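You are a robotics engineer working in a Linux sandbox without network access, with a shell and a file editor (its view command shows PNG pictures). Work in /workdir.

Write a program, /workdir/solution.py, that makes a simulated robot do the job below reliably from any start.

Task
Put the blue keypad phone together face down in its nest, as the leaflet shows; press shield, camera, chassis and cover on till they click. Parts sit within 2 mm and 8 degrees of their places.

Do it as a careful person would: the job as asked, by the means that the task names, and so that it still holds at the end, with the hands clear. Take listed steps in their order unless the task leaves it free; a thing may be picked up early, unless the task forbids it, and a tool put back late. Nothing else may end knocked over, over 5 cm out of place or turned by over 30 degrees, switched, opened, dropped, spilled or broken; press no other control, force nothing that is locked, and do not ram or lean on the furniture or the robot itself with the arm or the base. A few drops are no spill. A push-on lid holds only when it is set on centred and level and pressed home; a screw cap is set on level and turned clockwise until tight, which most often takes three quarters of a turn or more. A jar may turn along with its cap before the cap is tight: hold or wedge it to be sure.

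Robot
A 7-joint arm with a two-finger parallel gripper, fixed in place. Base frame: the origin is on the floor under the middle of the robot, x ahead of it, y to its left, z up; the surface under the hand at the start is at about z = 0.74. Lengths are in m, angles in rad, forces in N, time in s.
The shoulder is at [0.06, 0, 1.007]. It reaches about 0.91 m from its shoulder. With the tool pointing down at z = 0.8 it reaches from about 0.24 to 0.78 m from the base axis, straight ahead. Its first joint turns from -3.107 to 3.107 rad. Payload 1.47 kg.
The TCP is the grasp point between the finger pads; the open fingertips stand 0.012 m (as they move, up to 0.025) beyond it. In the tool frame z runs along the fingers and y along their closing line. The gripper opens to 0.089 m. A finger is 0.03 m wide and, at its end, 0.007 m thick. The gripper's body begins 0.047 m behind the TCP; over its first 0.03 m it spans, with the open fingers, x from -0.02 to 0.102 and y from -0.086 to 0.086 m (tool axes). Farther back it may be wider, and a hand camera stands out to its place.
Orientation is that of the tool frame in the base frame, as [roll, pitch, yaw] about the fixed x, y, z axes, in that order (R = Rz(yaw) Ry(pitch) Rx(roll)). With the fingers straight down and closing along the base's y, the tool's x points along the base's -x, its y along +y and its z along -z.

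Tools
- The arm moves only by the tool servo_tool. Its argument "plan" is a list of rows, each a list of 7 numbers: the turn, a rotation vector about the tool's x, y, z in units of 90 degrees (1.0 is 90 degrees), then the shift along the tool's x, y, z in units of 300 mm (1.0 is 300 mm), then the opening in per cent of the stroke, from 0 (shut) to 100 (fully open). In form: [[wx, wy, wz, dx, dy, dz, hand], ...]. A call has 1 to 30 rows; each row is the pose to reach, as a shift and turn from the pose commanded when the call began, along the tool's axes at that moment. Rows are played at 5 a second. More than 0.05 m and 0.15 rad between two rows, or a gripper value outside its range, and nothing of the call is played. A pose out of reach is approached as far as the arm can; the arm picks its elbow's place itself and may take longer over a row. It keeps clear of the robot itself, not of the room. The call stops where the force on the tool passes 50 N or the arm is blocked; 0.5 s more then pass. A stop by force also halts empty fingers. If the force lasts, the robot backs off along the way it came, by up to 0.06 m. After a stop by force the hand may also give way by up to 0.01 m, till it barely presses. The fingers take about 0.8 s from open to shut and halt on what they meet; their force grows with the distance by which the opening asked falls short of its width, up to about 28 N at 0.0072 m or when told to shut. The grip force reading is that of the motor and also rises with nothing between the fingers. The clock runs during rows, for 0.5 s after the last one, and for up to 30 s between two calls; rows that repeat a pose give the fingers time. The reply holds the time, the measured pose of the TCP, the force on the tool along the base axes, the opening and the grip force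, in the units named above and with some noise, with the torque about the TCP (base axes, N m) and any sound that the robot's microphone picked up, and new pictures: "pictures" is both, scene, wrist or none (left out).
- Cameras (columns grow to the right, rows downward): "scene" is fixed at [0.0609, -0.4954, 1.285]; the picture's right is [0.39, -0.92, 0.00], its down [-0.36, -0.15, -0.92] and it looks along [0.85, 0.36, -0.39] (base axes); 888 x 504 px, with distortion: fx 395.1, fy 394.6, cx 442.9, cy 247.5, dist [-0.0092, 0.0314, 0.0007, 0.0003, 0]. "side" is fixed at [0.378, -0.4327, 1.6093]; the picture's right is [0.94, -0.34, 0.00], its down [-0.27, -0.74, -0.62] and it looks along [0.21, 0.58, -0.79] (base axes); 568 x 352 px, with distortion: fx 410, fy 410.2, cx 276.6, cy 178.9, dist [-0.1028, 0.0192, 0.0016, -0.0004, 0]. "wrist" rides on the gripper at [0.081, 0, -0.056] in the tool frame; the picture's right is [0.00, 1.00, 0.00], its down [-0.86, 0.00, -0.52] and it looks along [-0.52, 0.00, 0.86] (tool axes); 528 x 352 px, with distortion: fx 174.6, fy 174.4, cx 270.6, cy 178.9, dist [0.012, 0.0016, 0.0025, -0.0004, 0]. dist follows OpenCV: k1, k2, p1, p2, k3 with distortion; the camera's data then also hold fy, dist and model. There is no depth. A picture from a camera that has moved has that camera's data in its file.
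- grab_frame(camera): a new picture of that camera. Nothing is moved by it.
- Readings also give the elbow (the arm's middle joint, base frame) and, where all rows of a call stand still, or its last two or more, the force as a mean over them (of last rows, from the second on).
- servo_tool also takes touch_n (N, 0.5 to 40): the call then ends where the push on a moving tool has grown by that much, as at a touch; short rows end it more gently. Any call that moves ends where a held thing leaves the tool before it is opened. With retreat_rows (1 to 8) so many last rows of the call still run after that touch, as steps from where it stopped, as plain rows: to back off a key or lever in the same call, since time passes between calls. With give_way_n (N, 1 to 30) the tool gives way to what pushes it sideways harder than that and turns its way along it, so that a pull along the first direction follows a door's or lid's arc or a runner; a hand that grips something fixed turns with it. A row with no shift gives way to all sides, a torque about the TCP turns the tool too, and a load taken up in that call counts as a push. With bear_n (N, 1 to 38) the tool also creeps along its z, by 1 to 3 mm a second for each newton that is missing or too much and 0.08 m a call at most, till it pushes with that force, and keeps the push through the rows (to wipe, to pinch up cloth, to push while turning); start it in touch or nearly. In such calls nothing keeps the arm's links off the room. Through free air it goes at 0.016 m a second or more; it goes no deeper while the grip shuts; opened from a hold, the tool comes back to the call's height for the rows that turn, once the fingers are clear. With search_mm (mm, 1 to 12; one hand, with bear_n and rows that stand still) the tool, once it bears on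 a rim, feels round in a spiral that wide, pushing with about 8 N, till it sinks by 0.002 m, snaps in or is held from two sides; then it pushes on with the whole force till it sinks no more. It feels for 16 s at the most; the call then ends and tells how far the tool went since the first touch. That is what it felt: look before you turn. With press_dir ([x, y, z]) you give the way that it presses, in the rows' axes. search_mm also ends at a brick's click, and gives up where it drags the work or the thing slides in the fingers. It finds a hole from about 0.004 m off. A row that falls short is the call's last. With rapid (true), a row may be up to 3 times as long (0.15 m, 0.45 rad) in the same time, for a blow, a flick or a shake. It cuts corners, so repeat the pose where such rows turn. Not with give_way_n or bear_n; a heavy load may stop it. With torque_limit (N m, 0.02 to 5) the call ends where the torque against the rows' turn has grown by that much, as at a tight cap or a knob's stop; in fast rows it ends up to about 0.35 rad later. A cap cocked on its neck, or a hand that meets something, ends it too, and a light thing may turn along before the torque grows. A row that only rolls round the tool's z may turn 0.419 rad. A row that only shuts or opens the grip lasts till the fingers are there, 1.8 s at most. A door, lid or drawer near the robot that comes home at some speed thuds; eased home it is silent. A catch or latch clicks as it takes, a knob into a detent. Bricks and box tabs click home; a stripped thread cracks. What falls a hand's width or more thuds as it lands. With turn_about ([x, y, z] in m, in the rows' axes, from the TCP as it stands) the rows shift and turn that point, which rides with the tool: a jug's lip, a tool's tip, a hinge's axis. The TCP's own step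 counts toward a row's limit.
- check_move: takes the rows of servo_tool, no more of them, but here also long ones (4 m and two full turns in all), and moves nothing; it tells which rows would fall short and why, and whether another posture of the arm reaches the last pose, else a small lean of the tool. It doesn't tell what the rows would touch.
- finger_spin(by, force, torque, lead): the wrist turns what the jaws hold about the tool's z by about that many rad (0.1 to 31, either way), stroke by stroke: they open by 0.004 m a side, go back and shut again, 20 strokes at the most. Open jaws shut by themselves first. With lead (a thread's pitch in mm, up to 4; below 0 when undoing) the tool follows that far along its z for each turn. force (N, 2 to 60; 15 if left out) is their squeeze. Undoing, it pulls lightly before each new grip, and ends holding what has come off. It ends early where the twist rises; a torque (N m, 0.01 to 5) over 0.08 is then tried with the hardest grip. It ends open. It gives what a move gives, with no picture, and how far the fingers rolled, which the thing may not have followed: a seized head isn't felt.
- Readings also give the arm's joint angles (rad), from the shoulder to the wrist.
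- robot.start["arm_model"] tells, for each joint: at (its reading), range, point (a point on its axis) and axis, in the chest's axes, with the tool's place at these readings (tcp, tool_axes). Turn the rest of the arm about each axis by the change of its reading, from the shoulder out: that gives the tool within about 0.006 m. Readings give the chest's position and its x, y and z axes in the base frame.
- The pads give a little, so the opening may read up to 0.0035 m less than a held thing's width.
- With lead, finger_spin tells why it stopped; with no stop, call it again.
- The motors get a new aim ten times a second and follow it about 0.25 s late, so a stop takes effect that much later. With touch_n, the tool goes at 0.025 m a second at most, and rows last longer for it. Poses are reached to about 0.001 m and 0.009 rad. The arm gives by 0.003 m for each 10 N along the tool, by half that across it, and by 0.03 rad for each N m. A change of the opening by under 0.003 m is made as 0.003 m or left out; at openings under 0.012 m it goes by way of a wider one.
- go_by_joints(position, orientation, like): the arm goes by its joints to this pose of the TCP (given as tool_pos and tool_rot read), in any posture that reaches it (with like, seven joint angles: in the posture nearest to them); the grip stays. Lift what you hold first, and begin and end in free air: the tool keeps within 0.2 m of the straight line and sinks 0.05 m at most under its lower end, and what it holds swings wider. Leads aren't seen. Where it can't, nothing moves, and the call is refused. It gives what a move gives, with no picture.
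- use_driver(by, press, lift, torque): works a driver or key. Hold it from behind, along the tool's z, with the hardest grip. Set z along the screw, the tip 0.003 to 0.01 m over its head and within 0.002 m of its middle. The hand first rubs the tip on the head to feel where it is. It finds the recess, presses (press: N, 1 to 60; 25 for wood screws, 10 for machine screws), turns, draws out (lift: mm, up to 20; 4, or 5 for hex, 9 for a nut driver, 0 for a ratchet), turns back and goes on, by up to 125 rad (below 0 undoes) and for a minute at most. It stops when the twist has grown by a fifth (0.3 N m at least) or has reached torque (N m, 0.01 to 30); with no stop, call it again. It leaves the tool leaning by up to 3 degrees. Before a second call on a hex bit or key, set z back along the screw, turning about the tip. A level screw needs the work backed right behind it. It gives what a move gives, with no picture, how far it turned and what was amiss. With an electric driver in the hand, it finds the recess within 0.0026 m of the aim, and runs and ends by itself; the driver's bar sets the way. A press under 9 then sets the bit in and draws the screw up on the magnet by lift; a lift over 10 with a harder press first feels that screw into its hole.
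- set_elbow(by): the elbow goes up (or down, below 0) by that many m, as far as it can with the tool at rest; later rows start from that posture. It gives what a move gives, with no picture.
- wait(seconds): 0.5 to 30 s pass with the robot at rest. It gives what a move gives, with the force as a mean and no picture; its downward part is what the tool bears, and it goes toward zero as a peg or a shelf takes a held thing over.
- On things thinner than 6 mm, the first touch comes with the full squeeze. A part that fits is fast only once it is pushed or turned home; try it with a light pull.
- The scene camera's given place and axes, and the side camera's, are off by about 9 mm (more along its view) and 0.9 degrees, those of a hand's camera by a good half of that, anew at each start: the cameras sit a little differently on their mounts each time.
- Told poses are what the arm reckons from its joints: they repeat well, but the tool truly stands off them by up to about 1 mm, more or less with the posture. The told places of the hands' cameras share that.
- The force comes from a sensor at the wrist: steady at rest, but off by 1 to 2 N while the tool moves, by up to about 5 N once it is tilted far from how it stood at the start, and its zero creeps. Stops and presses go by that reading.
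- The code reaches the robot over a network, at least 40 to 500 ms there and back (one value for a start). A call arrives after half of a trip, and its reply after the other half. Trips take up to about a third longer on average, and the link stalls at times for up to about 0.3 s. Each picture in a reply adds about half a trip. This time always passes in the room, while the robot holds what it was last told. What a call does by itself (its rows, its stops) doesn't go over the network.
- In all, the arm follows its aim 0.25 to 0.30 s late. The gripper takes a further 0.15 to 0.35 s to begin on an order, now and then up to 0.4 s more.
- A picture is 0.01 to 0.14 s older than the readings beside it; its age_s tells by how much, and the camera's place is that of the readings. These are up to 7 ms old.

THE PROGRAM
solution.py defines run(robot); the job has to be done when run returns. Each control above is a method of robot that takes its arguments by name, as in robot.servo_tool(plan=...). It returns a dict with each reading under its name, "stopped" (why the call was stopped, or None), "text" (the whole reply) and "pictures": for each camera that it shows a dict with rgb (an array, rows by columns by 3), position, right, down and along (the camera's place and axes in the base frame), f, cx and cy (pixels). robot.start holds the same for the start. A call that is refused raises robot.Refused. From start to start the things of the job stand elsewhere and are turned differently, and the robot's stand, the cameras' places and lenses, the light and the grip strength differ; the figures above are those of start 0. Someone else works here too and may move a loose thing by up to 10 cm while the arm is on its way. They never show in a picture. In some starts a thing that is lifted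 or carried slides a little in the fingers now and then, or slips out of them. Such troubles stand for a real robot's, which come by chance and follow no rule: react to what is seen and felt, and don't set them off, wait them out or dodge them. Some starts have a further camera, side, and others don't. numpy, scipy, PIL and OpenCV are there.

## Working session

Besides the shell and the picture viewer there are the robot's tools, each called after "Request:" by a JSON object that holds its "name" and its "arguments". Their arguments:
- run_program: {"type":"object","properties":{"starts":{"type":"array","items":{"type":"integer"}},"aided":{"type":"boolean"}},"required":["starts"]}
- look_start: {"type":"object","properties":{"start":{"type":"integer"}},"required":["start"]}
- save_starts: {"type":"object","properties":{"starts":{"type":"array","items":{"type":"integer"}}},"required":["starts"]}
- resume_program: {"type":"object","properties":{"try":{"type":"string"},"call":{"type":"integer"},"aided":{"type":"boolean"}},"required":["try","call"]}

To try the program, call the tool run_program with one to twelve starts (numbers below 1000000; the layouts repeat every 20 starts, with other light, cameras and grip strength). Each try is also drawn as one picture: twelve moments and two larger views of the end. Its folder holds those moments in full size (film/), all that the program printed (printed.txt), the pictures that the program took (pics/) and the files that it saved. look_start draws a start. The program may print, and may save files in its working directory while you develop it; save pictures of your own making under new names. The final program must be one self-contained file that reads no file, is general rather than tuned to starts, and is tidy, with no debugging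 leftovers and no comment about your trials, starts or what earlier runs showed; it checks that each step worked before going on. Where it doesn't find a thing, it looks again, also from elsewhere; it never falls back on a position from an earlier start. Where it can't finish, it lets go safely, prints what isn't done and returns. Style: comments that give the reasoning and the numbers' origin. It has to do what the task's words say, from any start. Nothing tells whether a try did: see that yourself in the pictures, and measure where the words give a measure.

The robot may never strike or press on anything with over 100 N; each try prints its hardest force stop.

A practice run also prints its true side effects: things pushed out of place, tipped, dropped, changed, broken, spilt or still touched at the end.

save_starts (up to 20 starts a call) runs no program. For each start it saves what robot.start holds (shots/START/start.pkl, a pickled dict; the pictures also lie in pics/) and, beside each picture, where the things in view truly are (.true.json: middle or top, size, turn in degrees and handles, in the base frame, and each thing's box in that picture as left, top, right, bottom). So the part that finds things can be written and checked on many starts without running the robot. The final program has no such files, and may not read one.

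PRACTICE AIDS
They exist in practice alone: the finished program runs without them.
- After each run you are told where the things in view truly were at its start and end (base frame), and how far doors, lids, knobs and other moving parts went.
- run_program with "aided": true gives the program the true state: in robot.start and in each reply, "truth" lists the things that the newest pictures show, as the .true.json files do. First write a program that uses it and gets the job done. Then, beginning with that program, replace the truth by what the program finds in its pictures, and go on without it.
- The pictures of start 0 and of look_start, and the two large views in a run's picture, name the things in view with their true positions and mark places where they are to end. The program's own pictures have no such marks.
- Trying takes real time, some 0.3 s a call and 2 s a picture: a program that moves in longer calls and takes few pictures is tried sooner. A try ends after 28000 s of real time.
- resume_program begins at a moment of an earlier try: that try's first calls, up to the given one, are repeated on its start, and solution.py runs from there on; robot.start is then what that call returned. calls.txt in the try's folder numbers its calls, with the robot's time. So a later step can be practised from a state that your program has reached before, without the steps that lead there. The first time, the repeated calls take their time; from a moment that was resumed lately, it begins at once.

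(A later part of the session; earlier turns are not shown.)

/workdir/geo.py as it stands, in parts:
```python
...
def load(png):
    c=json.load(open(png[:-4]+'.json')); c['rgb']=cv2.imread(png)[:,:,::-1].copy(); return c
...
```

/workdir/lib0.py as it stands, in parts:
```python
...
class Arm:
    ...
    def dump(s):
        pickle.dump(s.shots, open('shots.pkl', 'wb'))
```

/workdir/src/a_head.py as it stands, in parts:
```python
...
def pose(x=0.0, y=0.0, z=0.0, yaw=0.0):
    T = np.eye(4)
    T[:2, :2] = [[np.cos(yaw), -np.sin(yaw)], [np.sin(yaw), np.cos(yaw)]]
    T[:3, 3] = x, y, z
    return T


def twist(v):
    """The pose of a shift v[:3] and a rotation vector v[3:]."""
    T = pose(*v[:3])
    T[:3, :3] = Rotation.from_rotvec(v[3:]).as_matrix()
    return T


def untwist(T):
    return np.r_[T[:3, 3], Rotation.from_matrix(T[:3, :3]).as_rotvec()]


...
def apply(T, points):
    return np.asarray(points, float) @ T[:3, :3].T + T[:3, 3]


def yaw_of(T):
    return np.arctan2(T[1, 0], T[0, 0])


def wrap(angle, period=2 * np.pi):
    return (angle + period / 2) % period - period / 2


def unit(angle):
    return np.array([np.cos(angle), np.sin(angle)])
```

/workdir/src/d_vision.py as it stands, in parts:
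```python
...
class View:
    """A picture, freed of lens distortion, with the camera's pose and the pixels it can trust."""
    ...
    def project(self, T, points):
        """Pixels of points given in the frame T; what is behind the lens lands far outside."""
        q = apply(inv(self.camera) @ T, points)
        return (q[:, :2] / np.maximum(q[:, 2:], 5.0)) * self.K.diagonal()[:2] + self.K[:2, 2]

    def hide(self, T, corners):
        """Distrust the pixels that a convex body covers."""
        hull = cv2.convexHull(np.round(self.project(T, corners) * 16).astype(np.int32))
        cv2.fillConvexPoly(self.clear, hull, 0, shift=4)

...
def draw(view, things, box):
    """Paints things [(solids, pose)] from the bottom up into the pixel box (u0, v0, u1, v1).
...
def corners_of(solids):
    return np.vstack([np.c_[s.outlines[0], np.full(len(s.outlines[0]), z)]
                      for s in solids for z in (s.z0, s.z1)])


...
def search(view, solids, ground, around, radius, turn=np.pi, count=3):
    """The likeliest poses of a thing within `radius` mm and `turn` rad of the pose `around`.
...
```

View /workdir/v/c.png

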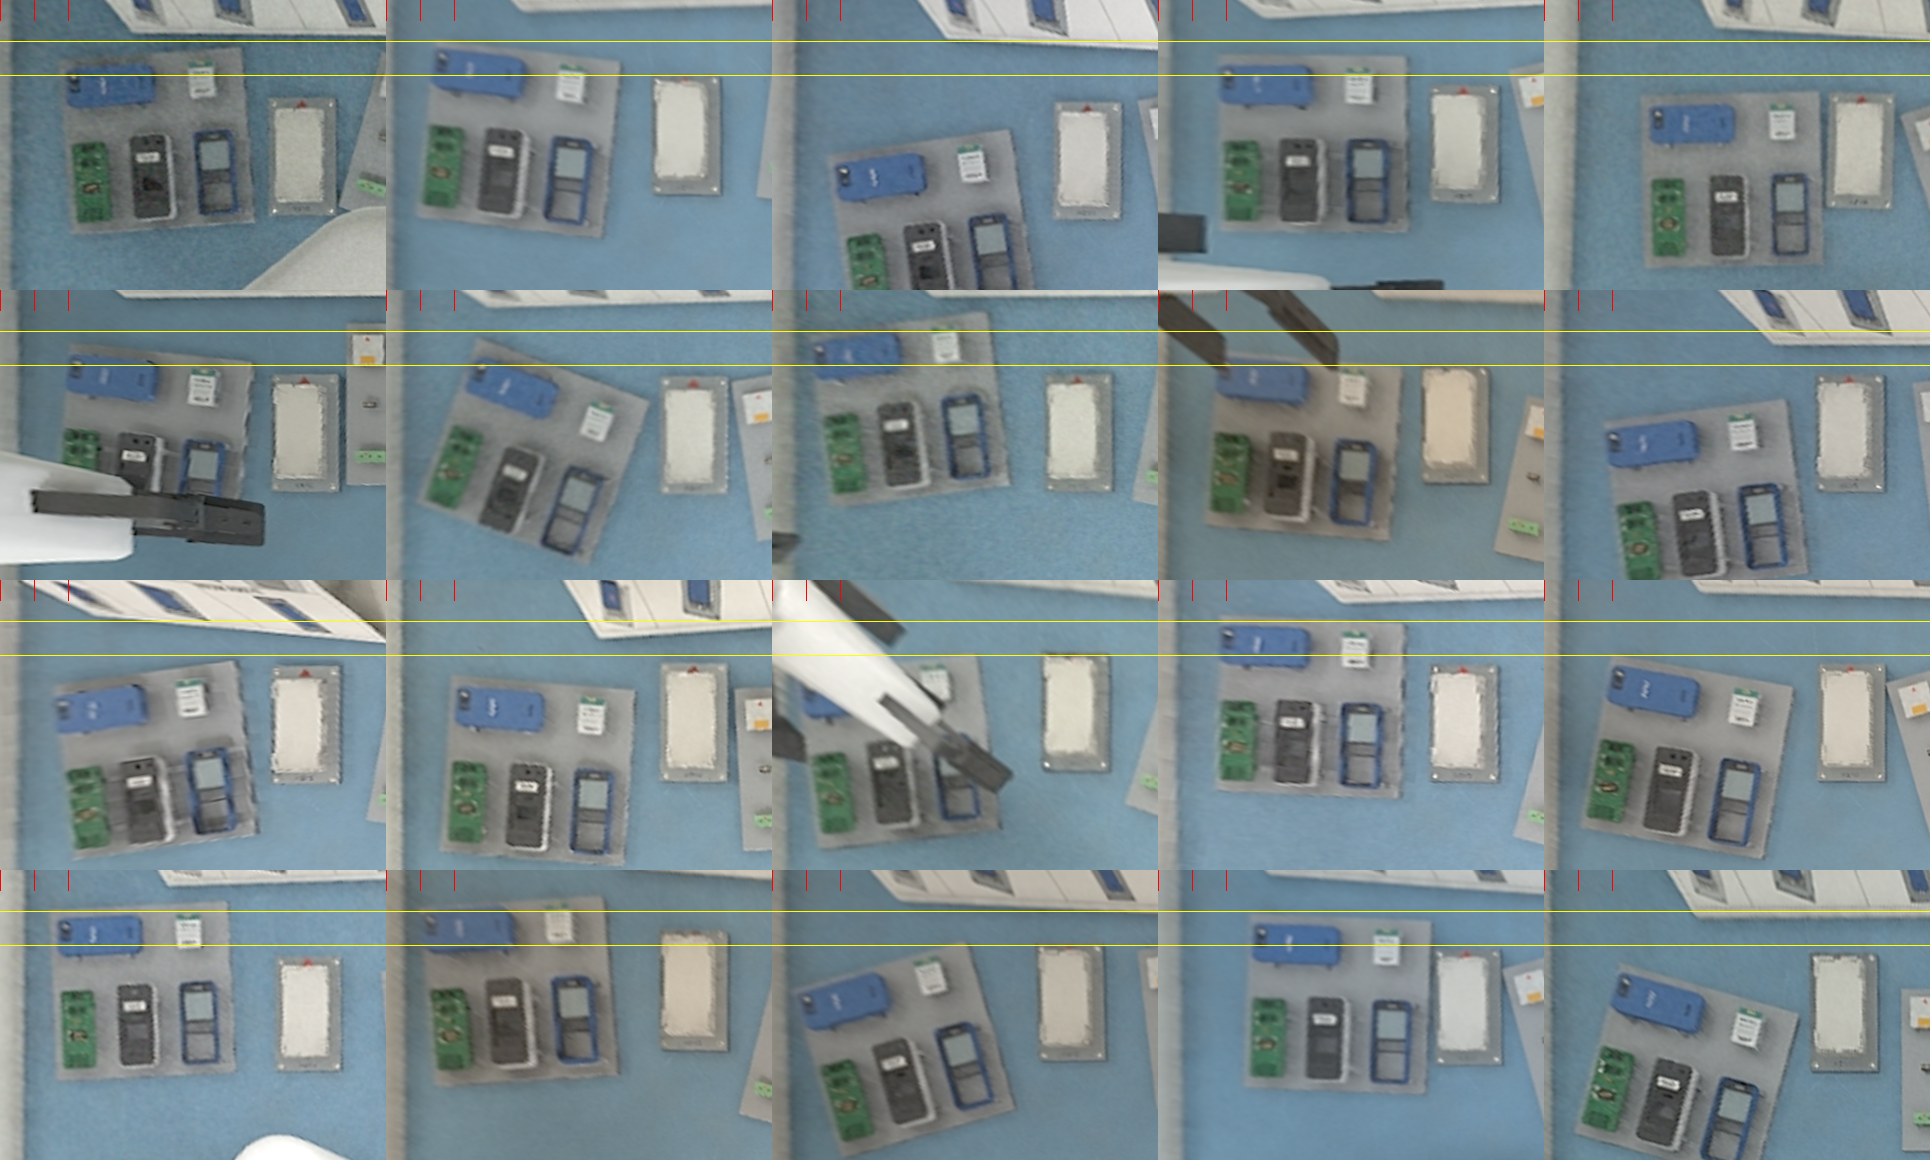

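```bash
cd /workdir
cat > src/e_arm.py <<'EOF'

# ---------------------------------------------------------------------------------------------
# The arm
# ---------------------------------------------------------------------------------------------

SHOULDER = np.array([60.0, 0.0, 1007.0])
STROKE = 88.8       # mm between the open fingers
FINGER = 15.0       # half of a finger's width


def hand(heading, lean=0.0):
    """The tool pointing down with its camera toward `heading`; a lean tips the fingers that way."""
    return pose(yaw=heading) @ twist([0, 0, 0, 0, -lean, 0]) @ np.diag([1.0, -1, -1, 1])


def tip(opening):
    """How far the fingertips stand beyond the TCP: they swing on links of 53.5 mm."""
    return np.sqrt(53.5 ** 2 - (opening / 2 - 9.6) ** 2) - 28.3


def above(T, height):
    return pose(z=height) @ T


def box(x, y, z):
    return [(a, b, c) for a in x for b in y for c in z]


def wrist_turn(T):
    """About the last joint's angle: the camera's heading, counted from straight outward."""
    return wrap(yaw_of(T) - np.arctan2(T[1, 3], T[0, 3]))


def reachable(T):
    """The wrist sits 267 mm behind the TCP and 76 mm off its axis, at most 647 mm from the shoulder;
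    7 mm of that are kept in hand. The last joint stops at 3.05 rad."""
    x, y, z = apply(inv(T), SHOULDER)
    return np.hypot(np.hypot(x, y) - 76, z + 267) < 640 and abs(wrist_turn(T)) < 2.8


class Arm:
    """Moves in base coordinates. Rows count from the pose last commanded, which is kept in `aim`."""

    def __init__(self, robot):
        self.robot = robot
        self.read(robot.start)
        self.aim, self.asked = self.tool, self.opening
        self.mount = None               # the hand camera's told pose in the tool frame
        self.mount_error = np.eye(4)    # its true pose in the told one

    def read(self, reply):
        self.reply = reply
        self.tool = pose(*(1000 * np.array(reply['tool_pos'], float)))
        self.tool[:3, :3] = Rotation.from_euler('xyz', reply['tool_rot']).as_matrix()
        self.opening = 1000 * reply['opening']

    def play(self, poses, **options):
        """Runs through poses, five a second; tells whether nothing stopped it."""
        for first in range(0, len(poses), 30):
            chunk = poses[first:first + 30]
            steps = [untwist(inv(self.aim) @ T) for T in chunk]
            percent = float(np.clip(100 * self.asked / STROKE, 0, 100))
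            plan = [[*(s[3:] / (np.pi / 2)).tolist(), *(s[:3] / 300).tolist(), percent] for s in steps]
            self.read(self.robot.servo_tool(plan=plan, **options))
            if self.reply['stopped']:
                self.aim = self.tool
                return False
            self.aim = chunk[-1]
        return True

    @staticmethod
    def line(A, B, step):
        """Poses from A to B, `step` mm apart at most and eased at both ends. The hand turns by way
        of straight outward, since the last joint can't pass the opposite heading."""
        swing = wrap(np.arctan2(B[1, 3], B[0, 3]) - np.arctan2(A[1, 3], A[0, 3]))
        turn = wrist_turn(B) - wrist_turn(A) + swing
        tilt = untwist(inv(A) @ pose(yaw=-turn) @ B)[3:]
        shift = B[:3, 3] - A[:3, 3]
        rows = max(np.linalg.norm(shift) / step, (abs(turn) + np.linalg.norm(tilt)) / 0.13)
        count = int(np.ceil(rows)) + (2 if rows > 1 else 0)
        speeds = [min(k + 1, count - k, 3) for k in range(max(count, 1))]
        poses = []
        for t in np.cumsum(speeds) / np.sum(speeds):
            T = pose(yaw=t * turn) @ A @ twist([0, 0, 0, *(t * tilt)])
            T[:3, 3] = A[:3, 3] + t * shift
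            poses.append(T)
        return poses

    def go(self, *stops, step=40.0, opening=None):
        """Goes through the given poses in straight lines and comes to rest."""
        if opening is not None:
            self.asked = opening
        poses = [self.aim]
        for T in stops:
            poses += self.line(poses[-1], T, step)
        return self.play(poses[1:] + poses[-1:])

    def grip(self, opening):
        self.asked = opening
        self.play([self.aim] * 4)

    def miss(self, T, lever):
        """How far off T the fingertips are: along x, y and z, and by the turn at `lever` mm."""
        point = (0, 0, tip(self.opening))
        shift = apply(self.tool, point) - apply(T, point)
        return np.r_[shift, lever * untwist(self.tool @ inv(T))[5]]

    def land(self, T, within, lever, hop=2.5, tries=8):
        """Comes to rest within `within` mm of T. The arm sticks some 0.8 mm short of its aim and
        stops with a scatter of 0.3 mm, so each correction is made with a small hop."""
        for _ in range(tries):
            miss = np.abs(self.miss(T, lever))
            if max(miss[0] + 0.5 * miss[3], miss[1] + 0.5 * miss[3], miss[2] / 2) < within:
                return True
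            self.aim = self.aim @ twist(0.7 * untwist(inv(self.aim) @ self.tool))
            if not self.play([above(T, hop), above(T, hop), above(T, hop / 2), T, T]):
                return False
        return False

    def feel(self, depth, force=2.0, step=1.0):
        """Sinks by `depth` mm at most, till the push has grown by `force`; tells whether it has."""
        count = int(np.ceil(depth / step))
        return not self.play([above(self.aim, -depth * (k + 1) / count) for k in range(count)],
                             touch_n=force)

    def look(self, width=0.0, margin=1.0):
        """A picture from the hand, less what its fingers hide when they hold a thing of `width`."""
        view = View(self.robot.grab_frame(camera='wrist')['pictures']['wrist'])
        if self.mount is None:
            self.mount = inv(self.tool) @ view.told
        view.tool = view.told @ inv(self.mount)
        view.camera = view.told @ self.mount_error
        y, z, m = max(self.opening, width) / 2, tip(self.opening), margin
        for side in (1, -1):
            pad = box((-FINGER - m, FINGER + m), (side * (y - m), side * (y + 7 + m)), (z - 45, z + m))
            rib = box((-8 - m, 8 + m), (side * (y + 6), side * (y + 14 + m)), (z - 45, z - 9 + m))
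            link = box((-18 - m, 18 + m), (side * (y + 4 - m), side * (y + 20 + m)), (z - 45, z - 38 + m))
            for body in (pad, rib, link + box((-18, 18), (side * 6, side * 88), (-60, -50))):
                view.hide(view.tool, body)
        view.hide(view.tool, box((-22, 22 + m), (-50, 50), (-70, -45 + m)))
        return view
EOF
cat > build.py <<'EOF'
import glob,sys
fs=sorted(glob.glob('/workdir/src/[a-y]_*.py'))
fs+=['/workdir/'+a for a in sys.argv[1:]]
open('/workdir/solution.py','w').write('\n'.join(open(f).read().rstrip('\n')+'\n' for f in fs))
compile(open('/workdir/solution.py').read(),'s','exec');print('built',fs)
EOF
python - <<'EOF'
import pickle
st=pickle.load(open('/workdir/shots/1/start.pkl','rb'));print({k:(v if k not in('pictures','arm_model') else '...') for k,v in st.items()})
for s in range(20):
    st=pickle.load(open(f'/workdir/shots/{s}/start.pkl','rb'));print(s,st['tool_pos'],st['tool_rot'],st['joint angles'])
EOF
```

```text
{'stopped': None, 'text': 'time: 0.0\ntool_pos: [0.1936, 0.4452, 1.0176]\ntool_rot: [-3.141, 0.0, -3.14]\ncontact_force: [0.0, 0.0, 0.0]\nmoment: [0.0, 0.0, 0.0]\nopening: 0.0887\ngrip_force: 0.0\njoint angles: [1.276, -0.044, 0.003, 1.944, 0.0, 1.241, -1.862]\nelbow: [0.0708, 0.038, 1.302]\nchest position: [-0.0001, -0.0001, 1.0069]\nchest axes: [[1.0, 0.0004, 0.0], [-0.0004, 1.0, 0.0], [0.0, 0.0, 1.0]]', 'time': 0.0, 'tool_pos': [0.1936, 0.4452, 1.0176], 'tool_rot': [-3.141, 0.0, -3.14], 'contact_force': [0.0, 0.0, 0.0], 'moment': [0.0, 0.0, 0.0], 'opening': 0.0887, 'grip_force': 0.0, 'joint angles': [1.276, -0.044, 0.003, 1.944, 0.0, 1.241, -1.862], 'elbow': [0.0708, 0.038, 1.302], 'chest position': [-0.0001, -0.0001, 1.0069], 'chest axes': [[1.0, 0.0004, 0.0], [-0.0004, 1.0, 0.0], [0.0, 0.0, 1.0]], 'pictures':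 '...', 'arm_model': '...'}
0 [0.401, -0.304, 1.074] [3.142, 0.0, 3.14] [-0.489, -0.079, -0.229, 1.82, -0.017, 1.398, 2.429]
1 [0.1936, 0.4452, 1.0176] [-3.141, 0.0, -3.14] [1.276, -0.044, 0.003, 1.944, 0.0, 1.241, -1.862]
2 [0.3966, 0.3244, 1.0824] [-3.14, -0.002, 3.14] [0.764, -0.037, 0.002, 1.751, 0.0, 1.429, -2.374]
3 [0.4406, -0.1409, 1.0619] [3.142, 0.0, -3.141] [-0.782, -0.269, 0.372, 2.026, 0.098, 1.368, 2.698]
4 [0.3606, 0.153, 1.0235] [-3.142, 0.0, 3.141] [1.056, -0.552, -0.469, 2.327, -0.246, 1.323, -2.431]
5 [0.4728, -0.1877, 1.0567] [-3.141, 0.0, -3.141] [-0.534, -0.089, 0.103, 1.881, 0.009, 1.349, 2.707]
6 [0.4271, 0.321, 1.0354] [-3.142, 0.0, -3.141] [0.684, 0.028, 0.035, 1.81, 0.0, 1.302, -2.423]
7 [0.4064, 0.3457, 1.0329] [-3.138, 0.002, -3.135] [0.757, 0.035, 0.03, 1.81, -0.005, 1.297, -2.361]
8 [0.457, -0.0748, 0.9884] [-3.142, 0.0, -3.14] [-1.702, -0.88, 1.141, 2.161, 0.78, 1.482, 2.299]
9 [0.2659, -0.3011, 1.0356] [3.141, 0.0, -3.14] [-0.932, -0.387, -0.033, 2.225, -0.014, 1.304, 2.182]
10 [0.4493, -0.2299, 1.0069] [3.141, 0.0, 3.14] [-0.539, -0.082, 0.007, 2.016, 0.0, 1.208, 2.609]
11 [0.2202, -0.3003, 1.04] [3.141, 0.002, 3.141] [-1.098, -0.475, 0.012, 2.281, 0.009, 1.333, 2.053]
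12 [0.3255, 0.3061, 0.9948] [-3.14, 0.0, 3.142] [0.84, -0.23, 0.016, 2.204, 0.002, 1.169, -2.288]
13 [0.3061, 0.2461, 0.996] [-3.141, 0.0, 3.142] [0.761, -0.433, 0.021, 2.375, 0.009, 1.199, -2.365]
14 [0.4584, 0.0641, 1.0611] [3.14, 0.002, 3.138] [1.583, -0.709, -1.03, 2.0, -0.592, 1.557, -2.45]
15 [0.462, 0.0257, 1.0103] [-3.142, 0.0, -3.141] [0.918, -0.353, -0.752, 2.168, -0.251, 1.246, -2.861]
16 [0.3043, 0.3585, 1.0567] [3.136, -0.002, 3.135] [0.96, -0.157, 0.01, 1.955, 0.005, 1.342, -2.168]
17 [0.2742, 0.3322, 1.0486] [3.142, -0.003, 3.136] [0.993, -0.283, 0.002, 2.098, 0.003, 1.328, -2.142]
18 [0.2822, -0.2656, 0.9974] [3.141, 0.0, 3.142] [-0.876, -0.44, 0.002, 2.377, 0.0, 1.204, 2.267]
19 [0.1132, 0.4533, 1.0531] [3.141, 0.0, -3.142] [1.408, -0.079, 0.042, 1.881, 0.003, 1.339, -1.691]
```

```bash
cd /workdir && python - <<'EOF'
s=open('src/e_arm.py').read()
s=s.replace('''def wrist_turn(T):
    """About the last joint's angle: the camera's heading, counted from straight outward."""
    return wrap(yaw_of(T) - np.arctan2(T[1, 3], T[0, 3]))
''','''def bearing(T):
    return np.arctan2(T[1, 3] - SHOULDER[1], T[0, 3] - SHOULDER[0])


def wrist_turn(T):
    """About the last joint's angle: the camera's heading, counted from straight outward."""
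    return wrap(yaw_of(T) - bearing(T))
''')
s=s.replace('''        swing = wrap(np.arctan2(B[1, 3], B[0, 3]) - np.arctan2(A[1, 3], A[0, 3]))
        turn = wrist_turn(B) - wrist_turn(A) + swing
''','''        turn = wrist_turn(B) - wrist_turn(A) + wrap(bearing(B) - bearing(A))
''')
s=s.replace('''    def grip(self, opening):''','''    def go_by_joints(self, T):
        """To T with the elbow up and the last joint near the middle of its range."""
        rpy = Rotation.from_matrix(T[:3, :3]).as_euler('xyz')
        self.read(self.robot.go_by_joints(position=(T[:3, 3] / 1000).tolist(), orientation=rpy.tolist(),
                                          like=[float(bearing(T)), 0, 0, 1.9, 0, 1.3, 0]))
        self.aim = self.tool

    def grip(self, opening):''')
open('src/e_arm.py','w').write(s)
EOF
cat > src/f_job.py <<'EOF'

# ---------------------------------------------------------------------------------------------
# The job
# ---------------------------------------------------------------------------------------------

Part = namedtuple('Part', 'size carrier seat turn shift tips clicks')
Q = np.pi / 2
PARTS = {
    'shell':      Part((54, 120, 5.8), 'nest', (0, 0, 0), 0, 0, 0.8, False),
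    'menu pad':   Part((42, 15, 4), 'shell', (0, -5.5, 0), 0, 0, 1.5, False),
    'number pad': Part((42, 39, 4), 'shell', (0, -33, 0), 0, 0, 1.5, False),
    'earpiece':   Part((16, 7, 3), 'shell', (0, 51.3, 1.2), 0, -10, 0.8, False),
    'screen':     Part((41, 41, 3), 'shell', (0, 25, 1.2), 0, 0, 0.8, False),
    'board':      Part((48, 114, 1), 'shell', (0, 0, 4.3), 0, 0, -1.3, False),
    'camera':     Part((9, 9, 5), 'board', (0, 47.3, 1), 0, -8, 2.0, True),
    'shield':     Part((30, 16, 3), 'board', (0, 27.2, 1), 0, 0, 0.8, True),
    'motor':      Part((10, 10, 4), 'board', (-15.1, 47.3, 1), -Q, -7, 1.5, False),
    'torch':      Part((10, 8, 5), 'board', (15.1, 47.3, 1), Q, -7, 2.2, False),
    'SIM':        Part((25, 15, 1), 'board', (0, -9, 1), 0, 0, -1.3, False),
    'speaker':    Part((22, 15, 4), 'board', (0, -46.3, 1), 0, 0, 1.5, False),
    'chassis':    Part((54, 120, 7.6), 'shell', (0, 0, 4), 0, 0, 1.5, True),
    'battery':    Part((34, 50, 5), 'chassis', (0, -9.2, 4), 0, 0, 2.5, False),
    'cover':      Part((54, 120, 6), 'chassis', (0, 0, 5.8), 0, 0, 2.0, True),
}
BEDS = {'nest': CREAM, 'shell': (55, 55, 55), 'board': GREEN, 'chassis': (60, 60, 60)}
REST = 753.0

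Grip = namedtuple('Grip', 'tool width')


class Unfinished(Exception):
    """A step can't be done."""


def level(T):
    return pose(*T[:3, 3], yaw_of(T))


def grip_on(name, turn, lean, shift, skew=0.0):
    part = PARTS[name]
    width = part.size[1 if abs(np.sin(turn)) > 0.5 else 0]
    depth = part.size[2] - part.tips
    bite = min(FINGER, depth / (2 * np.tan(lean) + 1e-9))
    width = width / np.cos(skew) + 2 * bite * abs(np.tan(skew))
    toe = shift * unit(Q + turn) - bite * unit(Q + turn + skew)
    return Grip(pose(*toe, part.tips) @ hand(Q + turn + skew, lean) @ pose(FINGER, 0, -tip(width)), width)


class Assembly:
    def __init__(self, robot):
        self.arm = Arm(robot)
        self.placed = {}        # poses of the nest and of what sits in it
        self.survey = []

    # --- getting about

    def travel(self, T, step=40.0, opening=None, clear=45.0):
        """To T by way of a height where the fingertips clear the parts."""
        z = REST + clear + 25 - 10
        A = self.arm.aim
        if np.linalg.norm(A[:2, 3] - T[:2, 3]) < 15:
            return self.arm.go(T, step=step, opening=opening)
        stops = [above(P, z - P[2, 3]) for P in (A, T) if P[2, 3] < z - 1]
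        return self.arm.go(*stops, T, step=step, opening=opening)

    def over(self, point, H, height):
        """The tool pose, turned like H, whose camera is straight over `point`, tips `height` above."""
        T = H.copy()
        lens = (self.arm.mount @ self.arm.mount_error)[:3, 3]
        T[:2, 3] = point[:2] - (T[:3, :3] @ lens)[:2]
        T[2, 3] = point[2] + height + 25
        return T

    # --- the nest

    def find_nest(self):
        arm = self.arm
        for k, heading in enumerate((0.4, 1.1, -0.3, 1.8, -1.0)):
            T = pose(400, 60, 1020) @ hand(heading, 0.75)
            if k == 0:
                arm.go_by_joints(T)
            arm.go(T, opening=STROKE)
            view = arm.look(margin=6)
            fits = [fit([view], NEST, T, TABLE) for _, T in
                    search(view, NEST, TABLE, pose(*(SHOULDER[:2] + 500 * unit(heading)), REST), 500)]
            best = max(fits, key=lambda f: f.score * f.seen, default=None)
            log('nest?', heading, best and (best.score, best.seen, best.pose))
            if best and best.score * best.seen > 0.55:
                T = best.pose
                return T if T[:2, 1] @ unit(bearing(T)) > 0 else T @ pose(yaw=np.pi)
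        raise Unfinished('the nest is not in sight')

    def calibrate(self, nest):
        arm = self.arm
        views, fits = [], []
        heading = yaw_of(nest) + Q
        for turn, lean, height, back in [(0, 0.3, 90, -15), (1.4, 0, 45, -15), (-1.4, 0, 45, -15),
                                         (0, 0.45, 40, 0), (0, 0, 35, -60)]:
            T = self.over(nest[:3, 3], hand(heading + turn, lean), height)
            self.travel(pose(*(-back * unit(heading + turn))) @ T)
            view = arm.look(margin=6)
            (_, guess), = search(view, NEST, TABLE, nest, 40, 0.15, 1)
            f = fit([view], NEST, guess, TABLE, spread=LEVEL, coarse=4)
            f = fit([view], NEST, f.pose, TABLE, spread=FREE, coarse=0)
            log('cal', f.score, f.seen, f.pose)
            if not views:
                nest = pose(*f.pose[:2, 3], REST, yaw_of(f.pose))
            views.append(view)
            fits.append(f)
        arm.go(above(nest, tip(0) + 10) @ hand(Q), opening=0)
        arm.grip(0)
        if not arm.feel(20, step=1.5):
            raise Unfinished('no floor is felt in the nest')
        floor = arm.tool[2, 3] - tip(0)
        log('floor', floor, arm.reply['contact_force'])
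        arm.go(above(arm.aim, 20))
        sights = [inv(view.camera) @ f.pose for view, f in zip(views, fits)]
        spread = np.diag([0.1, 0.1, 0.1, 5e-4, 5e-4, 5e-4]) ** 2
        weights = [np.linalg.cholesky(inv(inv(f.info) + spread)).T for f in fits]

        def misses(p):
            T = pose(p[6], p[7], floor, p[8])
            return np.concatenate([W @ untwist(inv(view.told @ twist(p[:6]) @ sight) @ T)
                                   for view, sight, W in zip(views, sights, weights)])

        p = least_squares(misses, [0] * 6 + [*nest[:2, 3], yaw_of(nest)], loss='soft_l1', f_scale=2,
                          x_scale=[1, 1, 1, 0.01, 0.01, 0.01, 1, 1, 0.01]).x
        arm.mount_error = twist(p[:6])
        self.placed['nest'] = pose(p[6], p[7], floor, p[8])
        log('X', p[:3], np.degrees(p[3:6]), 'nest', self.placed['nest'])
        for view, sight in zip(views, sights):
            log('  res', untwist(inv(view.told @ twist(p[:6]) @ sight) @ self.placed['nest']) * [1, 1, 1, 57.3, 57.3, 57.3])

    # --- finding parts

    def look_round(self, spots):
        nest, views = self.placed['nest'], []
        for x, y in spots:
            self.travel(self.over(apply(nest, (x, y, 0)), nest @ hand(Q, 0.3), 45), opening=STROKE)
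            views.append(self.arm.look())
        return views

    def context(self, name, T):
        if np.linalg.norm(T[:2, 3] - self.placed['nest'][:2, 3]) > 80:
            return MAT, []
        return CREAM, [(DRAWINGS.get(n, NEST), P) for n, P in self.placed.items() if n != name]

    def seat(self, name):
        return self.placed[PARTS[name].carrier] @ pose(*PARTS[name].seat)

    def roomy(self, T):
        x, y, z = apply(inv(self.placed['nest']) @ T, box((112,), (-20, 20), (-47,))).T
        return (y < self.back + 0.47 * (z + 13)).all() and (x > -405).all()

    def plan_grip(self, name, T):
        part = PARTS[name]
        options = [(lean + 2 * abs(skew) + abs(shift) / 200, lean, shift, skew)
                   for lean in (0, 0.2, 0.3, 0.4, 0.5, 0.6)
                   for shift in ((0, -15, -30) if name == 'cover' else (0,))
                   for skew in (np.arange(-4, 5) * 0.12 if name == 'cover' else (0,))]
        for _, lean, shift, skew in sorted(options):
            grip = grip_on(name, part.turn, lean, part.shift + shift, skew)
            if all(reachable(P @ grip.tool) and self.roomy(P @ grip.tool) for P in (T, self.seat(name))):
                log('grip', name, lean, shift, skew)
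                return grip
        raise Unfinished(f'the {name} is out of reach')

    def top_view(self, name, T, grip, opening=None, width=0.0, step=40.0):
        self.travel(self.over(T[:3, 3], T @ grip.tool, 25), opening=opening, step=step, clear=35)
        return self.arm.look(width)

    def install(self, name):
        arm, part, solids = self.arm, PARTS[name], DRAWINGS[name]
        nest = self.placed['nest']
        found = []
        for view in self.survey:
            around = pose(*view.camera[:2, 3], nest[2, 3], yaw_of(nest) + (Q if name == 'cover' else 0))
            found += search(view, solids, MAT, around, 170, 0 if name == 'motor' else 0.45)
        found.sort(key=lambda c: -c[0])
        log('cands', name, [(round(s, 2), T[:2, 3].round()) for s, T in found[:5]])
        T = found[0][1]
        grip = self.plan_grip(name, T)
        wide = min(STROKE, grip.width + 12)
        top = self.top_view(name, T, grip, wide)
        (s, T), = search(top, solids, MAT, T, 15, 0 if name == 'motor' else 0.3, 1)
        f1 = fit([top], solids, T, MAT, spread=FLAT if name != 'motor' else (10, 10, .01, 1e-4, 1e-4, 1e-4))
        T = f1.pose
        grip = self.plan_grip(name, T)
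        self.travel(above(T @ grip.tool, 12), clear=25)
        slant = arm.look()
        f2 = fit([top, slant], solids, T, MAT, spread=LEVEL if name != 'motor' else (10, 10, 10, 1e-4, 1e-4, 1e-4), coarse=1.5)
        T = f2.pose
        log('located', name, s, f1.score, f1.pose, f2.score, f2.pose)
        show(f'{name}_a', [top, slant], [(solids, T)])
        if PROBE:
            self.probe(name, T, grip)
        arm.go(above(T @ grip.tool, 4), step=10, opening=wide)
        arm.go(T @ grip.tool, step=2)
        ok = arm.land(T @ grip.tool, 0.5, 5)
        log('landed', ok, arm.miss(T @ grip.tool, 50))
        arm.grip(part.size[1 if part.turn else 0] - 3.5)
        log('gripped', arm.opening, arm.reply['grip_force'], arm.reply['contact_force'], arm.miss(T @ grip.tool, 50))
        v0 = arm.look(grip.width, 0.5)
        held = inv(v0.tool) @ T
        g0 = fit([v0], solids, T, MAT, coarse=1.5)
        log('  in grip', g0.score, untwist(inv(T) @ g0.pose) * [1, 1, 1, 57.3, 57.3, 57.3])
        arm.go(above(arm.aim, 6), step=2)
        seat = self.seat(name)
        v1 = self.top_view(name, seat, grip, width=grip.width, step=25)
        g1 = fit([v1], solids, v1.tool @ held, *self.context(name, v1.tool @ held), spread=(3, 3, 0.3, 0.01, 0.01, 0.1), coarse=1.5)
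        log('  carried', g1.score, untwist(inv(v1.tool @ held) @ g1.pose) * [1, 1, 1, 57.3, 57.3, 57.3], arm.opening, arm.reply['grip_force'])
        show(f'{name}_b', [v0], [(solids, g0.pose)])
        show(f'{name}_c', [v1], [(solids, g1.pose)])
        v1.hide(g1.pose, corners_of(solids))
        if part.carrier != 'nest' and name != 'chassis':
            c = fit([v1], DRAWINGS[part.carrier], self.placed[part.carrier], *self.context(part.carrier, seat), coarse=1.5)
            log('  carrier', c.score, untwist(inv(self.placed[part.carrier]) @ c.pose) * [1, 1, 1, 57.3, 57.3, 57.3])
            show(f'{name}_d', [v1], [(DRAWINGS[part.carrier], c.pose)])
            self.placed[part.carrier] = c.pose
        # The pads centre the part and square it; along them it stays where it lay.
        G = inv(held)
        if abs(wrap(yaw_of(grip.tool) - Q, Q)) < 0.01:
            slide = untwist(inv(grip.tool) @ G)
            G = grip.tool @ twist([slide[0], 0, slide[2], 0, slide[4], 0])
        seat = self.seat(name)
        goal = seat @ G
        self.travel(above(goal, 7), step=20, clear=30)
        lever = max(part.size) / 2
        ok = arm.land(above(goal, 7), 0.25, lever)
        log('  hover', ok, arm.miss(above(goal, 7), lever))
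        touched = arm.feel(9, step=0.8)
        log('  touch', touched, arm.miss(goal, lever), arm.reply['contact_force'])
        v2 = arm.look(grip.width, 0.5)
        show(f'{name}_e', [v2], [(solids, v2.tool @ inv(G))])
        arm.grip(grip.width + 5)
        log('  released', arm.miss(goal, lever), arm.reply['contact_force'], sounds(arm.reply))
        arm.go(above(arm.aim, 8), step=3)
        slant = arm.look()
        top = self.top_view(name, seat, grip)
        f = fit([top, slant], solids, seat, *self.context(name, seat), spread=FREE, coarse=2.5)
        log('  result', f.score, untwist(inv(seat) @ f.pose) * [1, 1, 1, 57.3, 57.3, 57.3])
        show(f'{name}_f', [top, slant], [(solids, f.pose)])
        self.placed[name] = level(f.pose)
        self.pat(name)

    def probe(self, name, T, grip):
        arm = self.arm
        G = grip.tool
        lean = np.arcsin(-G[2, 2]); lean = Q - lean
        P = T @ pose(0, 0, PARTS[name].size[2] + 4) @ hand(yaw_of(G), lean) @ pose(FINGER if lean > 0.01 else 0, 0, -tip(0))
        arm.go(above(P, 5), opening=0)
        arm.grip(0)
        arm.go(P)
        arm.feel(10)
        log('  probe top - seen top', arm.tool[2, 3] - P[2, 3] + 4)
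        arm.go(above(P, 8), step=3)

    def pat(self, name):
        arm, part = self.arm, PARTS[name]
        if name == 'shell':
            return
        x, y = {'motor': (-8, 0), 'earpiece': (0, -2), 'chassis': (0, 26), 'board': (0, -27)}.get(name, (0, 0))
        P = self.placed[name] @ pose(x, y, part.size[2] + tip(0)) @ hand(0)
        self.travel(above(P, 8), opening=0, clear=30)
        arm.grip(0)
        arm.land(above(P, 3), 0.6, 1)
        arm.feel(9)
        height = lambda: round(arm.tool[2, 3] - tip(0) - self.placed['nest'][2, 3], 2)
        log('  pat: top above floor', height(), 'seen', P[2, 3] - tip(0) - self.placed['nest'][2, 3])
        if part.clicks:
            for force in (8, 14, 20, 26, 32, 38):
                arm.play([arm.aim] * 3, bear_n=force)
                log('  press', force, height(), arm.reply['contact_force'], sounds(arm.reply))
                if 'click' in arm.reply['text']:
                    break
            arm.aim = arm.tool
            arm.go(above(P, 3), step=3)
            arm.feel(9)
            log('  pat: top above floor', height())
            self.placed[name][2, 3] = arm.tool[2, 3] - tip(0) - part.size[2]
        arm.go(above(P, 10), step=4)

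    def run(self):
        self.calibrate(self.find_nest())
        self.back = 190
        self.survey = self.look_round([(-215, 40), (-215, -90), (215, -90), (215, 40)])
        for name in PARTS:
            self.install(name)


def run(robot):
    job = Assembly(robot)
    job.run()
EOF
cat > z_dev.py <<'EOF'
import pickle
PROBE=True
np.set_printoptions(linewidth=250,suppress=True,precision=2,legacy='1.25')
def fmt(a):
    if isinstance(a,np.ndarray) and a.shape==(4,4):
        return '[%.2f %.2f %.2f %.2f°]'%(*a[:3,3],np.degrees(yaw_of(a)))
    if isinstance(a,(float,np.floating)): return '%.2f'%a
    if isinstance(a,tuple): return '('+' '.join(map(fmt,a))+')'
    return str(a)
NC=[0]
def log(*a): print('#%d'%NC[0],*map(fmt,a))
def sounds(r):
    return [l for l in r['text'].split('\n') if not l.split(':')[0] in ('time','tool_pos','tool_rot','contact_force','moment','opening','grip_force','joint angles','elbow','chest position','chest axes')]
def show(tag,views,things):
    ims=[]
    for v in views:
        uv=v.project(things[0][1],corners_of(things[0][0]));h,w=v.clear.shape
        u0,v0=np.clip(uv.min(0)-22,0,(w,h)).astype(int);u1,v1=np.clip(uv.max(0)+22,0,(w,h)).astype(int)
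        if min(u1-u0,v1-v0)<8: continue
        fine,_=draw(v,things,(u0,v0,u1,v1))
        im=cv2.resize(v.rgb[v0:v1,u0:u1],None,fx=FINE,fy=FINE,interpolation=cv2.INTER_CUBIC)
        im=(255*np.clip(im/255*1.2,0,1)**0.65).astype(np.uint8)[:,:,::-1].copy()
        e=(fine!=np.roll(fine,1,0))|(fine!=np.roll(fine,1,1));im[e]=im[e]//2+np.array((127,0,127),np.uint8)
        c=cv2.resize(v.clear[v0:v1,u0:u1],None,fx=FINE,fy=FINE,interpolation=cv2.INTER_NEAREST);im[(c!=np.roll(c,1,0))|(c!=np.roll(c,1,1))]=(0,255,255)
        ims.append(im)
    for k,im in enumerate(ims): cv2.imwrite('ov_%03d_%s%d.jpg'%(NC[0],tag.replace(' ','-'),k),im,[1,92])
_read=Arm.read
def read(self,reply):
    _read(self,reply)
    if reply['stopped'] and 'force' not in str(reply['stopped']): log('STOP',reply['stopped'])
Arm.read=read
VIEWS=[]
_look=Arm.look
def look(self,*a,**k):
    v=_look(self,*a,**k)
    VIEWS.append(dict(call=NC[0],pic=LAST[0],tool=v.tool,X=self.mount_error,opening=self.opening,args=(a,k),mount=self.mount))
    return v
Arm.look=look
LAST=[None]
class Spy:
    def __init__(s,r): s._r=r; s.start=r.start; s.Refused=r.Refused
    def __getattr__(s,n):
        f=getattr(s._r,n)
        def g(**k):
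            NC[0]+=1; o=f(**k)
            if n=='grab_frame': LAST[0]=o['pictures'][k['camera']]
            return o
        return g
_run=run
def run(robot):
    try: _run(Spy(robot))
    finally: pickle.dump(VIEWS,open('views.pkl','wb'))
EOF
python build.py z_dev.py
```

```text
built ['/workdir/src/a_head.py', '/workdir/src/b_shapes.py', '/workdir/src/c_parts.py', '/workdir/src/d_vision.py', '/workdir/src/e_arm.py', '/workdir/src/f_job.py', '/workdir/z_dev.py']
```

Request:
{"name": "run_program", "arguments": {"starts": [14]}}

```text
start 14: the program ran to its end; ended at 1081 s after 580 calls; force stops 0; side effects: none; picture: runs/008_start14/film.png
truly, at the start (base frame, m): blue front shell middle [0.52, 0.151, 0.756], turned -100.0 degrees; white number pad middle [0.686, -0.174, 0.755], turned -74.0 degrees; green menu pad middle [0.523, -0.149, 0.755], turned -74.0 degrees; long green board middle [0.551, 0.324, 0.754], turned -100.0 degrees; small screen module middle [0.665, -0.102, 0.754], turned -74.0 degrees; black earpiece middle [0.592, -0.126, 0.754], turned -74.0 degrees; white torch module middle [0.622, -0.228, 0.755], turned -74.0 degrees; coin motor middle [0.636, -0.277, 0.755], turned -74.0 degrees; ringer speaker middle [0.544, -0.221, 0.755], turned -74.0 degrees; yellow sim card middle [0.564, -0.29, 0.753], turned -74.0 degrees; small grey battery middle [0.652, 0.136, 0.756], turned -100.0 degrees; steel board shield middle [0.708, -0.248, 0.755], turned -74.0 degrees; square camera middle [0.607, -0.177, 0.755], turned -74.0 degrees; rear chassis middle [0.535, 0.238, 0.757], turned -100.0 degrees; blue battery cover middle [0.675, 0.264, 0.756], turned -10.0 degrees; housing rest middle [0.59, 0.228, 0.746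], turned -100.0 degrees
truly, at the end (base frame, m): blue front shell middle [0.555, -0.001, 0.756], turned -93.0 degrees; white number pad middle [0.522, 0.0, 0.748], turned -93.0 degrees; green menu pad middle [0.518, -0.138, 0.755], turned -87.0 degrees; long green board middle [0.552, 0.331, 0.754], turned -100.0 degrees; small screen module middle [0.666, -0.106, 0.754], turned -72.0 degrees; black earpiece middle [0.591, -0.126, 0.754], turned -74.0 degrees; white torch module middle [0.636, -0.224, 0.748], turned -111.0 degrees; coin motor middle [0.636, -0.278, 0.755], turned -72.0 degrees; ringer speaker middle [0.544, -0.222, 0.755], turned -74.0 degrees; yellow sim card middle [0.635, -0.002, 0.754], turned -90.0 degrees; small grey battery middle [0.649, 0.117, 0.754], turned -100.0 degrees; steel board shield middle [0.586, -0.004, 0.763], turned -93.0 degrees; square camera middle [0.598, -0.004, 0.767], turned -93.0 degrees; rear chassis middle [0.537, 0.24, 0.757], turned -100.0 degrees; blue battery cover middle [0.638, -0.004, 0.766], turned -90.0 degrees; module rest middle [0.619, -0.199, 0.746], turned -74.0 degrees
 the measured one
#515 gripped 25.70 0.50 [-0.1, -1.8, 3.0] [-0.32 -1.43  0.53 -0.16]
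#516   in grip 0.04 [-1.7  -2.28 -0.    0.    0.   -2.5 ]
#519   carried -0.06 [ 0.1  -1.38  0.02  0.11 -0.    0.85] 30.40 0.10
#519   carrier 0.28 [-0.47 -0.12  0.   -0.    0.    0.28]
#523   hover True [0.08 0.24 0.21 0.  ]
#524   touch True [-0.32  0.44  0.71  0.  ] [0.1, -0.5, 1.0]
#526   released [-0.32  0.54  0.81  0.  ] [0.3, -0.9, 0.5] ['mean force: [0.32, -1.04, 0.45]', "joints allow a turn about the tool's z of: [3.665, -3.665]"]
#530   result 0.00 [-0.  0.  0.  0. -0.  0.]
#534   pat: top above floor 0.60 seen 5.40
#535 cands cover [(0.83, array([677., 264.])), (0.33, array([668., 226.])), (0.32, array([683., 301.])), (0.28, array([ 763., -207.])), (0.28, array([ 737., -118.]))]
#535 grip cover 0 0 0.00
#537 grip cover 0 0 0.00
#539 located cover 0.53 0.20 [676.03 263.53 755.37 -10.24°] 0.49 [675.81 262.79 754.58 -10.15°]
#543   probe top - seen top -0.51
#546 landed True [ 0.05 -0.12 -0.07 -0.09]
#547 gripped 53.80 18.10 [0.1, -1.0, 0.6] [ 0.05 -0.13  0.13 -0.09]
#548   in grip 0.65 [ 0.3  -0.02  0.    0.    0.   -0.12]
#551   carried 0.62 [ 0.28  0.14  0.19  0.12 -0.04 -0.03] 53.80 17.90
#551   carrier 0.44 [ 0.14 -6.03  0.   -0.    0.   -2.35]
#560   hover False [-0.16  0.41 -0.06 -0.17]
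#561   touch True [-0.3   0.51  6.74 -0.17] [-0.2, -0.5, 1.7]
#563   released [-0.2   0.4   6.74 -0.29] [-0.1, -0.6, 0.7] ['mean force: [-0.19, -0.59, 0.82]', "joints allow a turn about the tool's z of: [3.491, -3.665]"]
#567   result -0.03 [-0.94 -1.47  0.18 -2.07  1.4  -1.61]
#571   pat: top above floor 10.50 seen 8.38
#572   press 8 9.70 [-1.7, -1.1, 6.9] ['mean force: [-1.31, -0.91, 5.44]', "joints allow a turn about the tool's z of: [1.92, -5.236]"]
#573   press 14 9.50 [-4.6, -1.0, 13.8] ['mean force: [-4.33, -0.92, 12.33]', "joints allow a turn about the tool's z of: [1.92, -5.236]"]
#574   press 20 9.40 [-7.1, -1.0, 20.2] ['mean force: [-6.66, -1.03, 18.63]', "joints allow a turn about the tool's z of: [1.92, -5.236]"]
#575   press 26 9.30 [-8.8, -0.1, 26.2] ['mean force: [-8.88, -0.23, 24.48]', "joints allow a turn about the tool's z of: [1.92, -5.236]"]
#576   press 32 9.30 [-12.1, -0.1, 32.9] ['mean force: [-11.33, -0.06, 30.96]', "joints allow a turn about the tool's z of: [1.92, -5.236]"]
#577   press 38 9.30 [-12.8, -0.2, 37.2] ['mean force: [-12.81, -0.17, 36.18]', "joints allow a turn about the tool's z of: [1.92, -5.236]"]
#579   pat: top above floor 9.90
```

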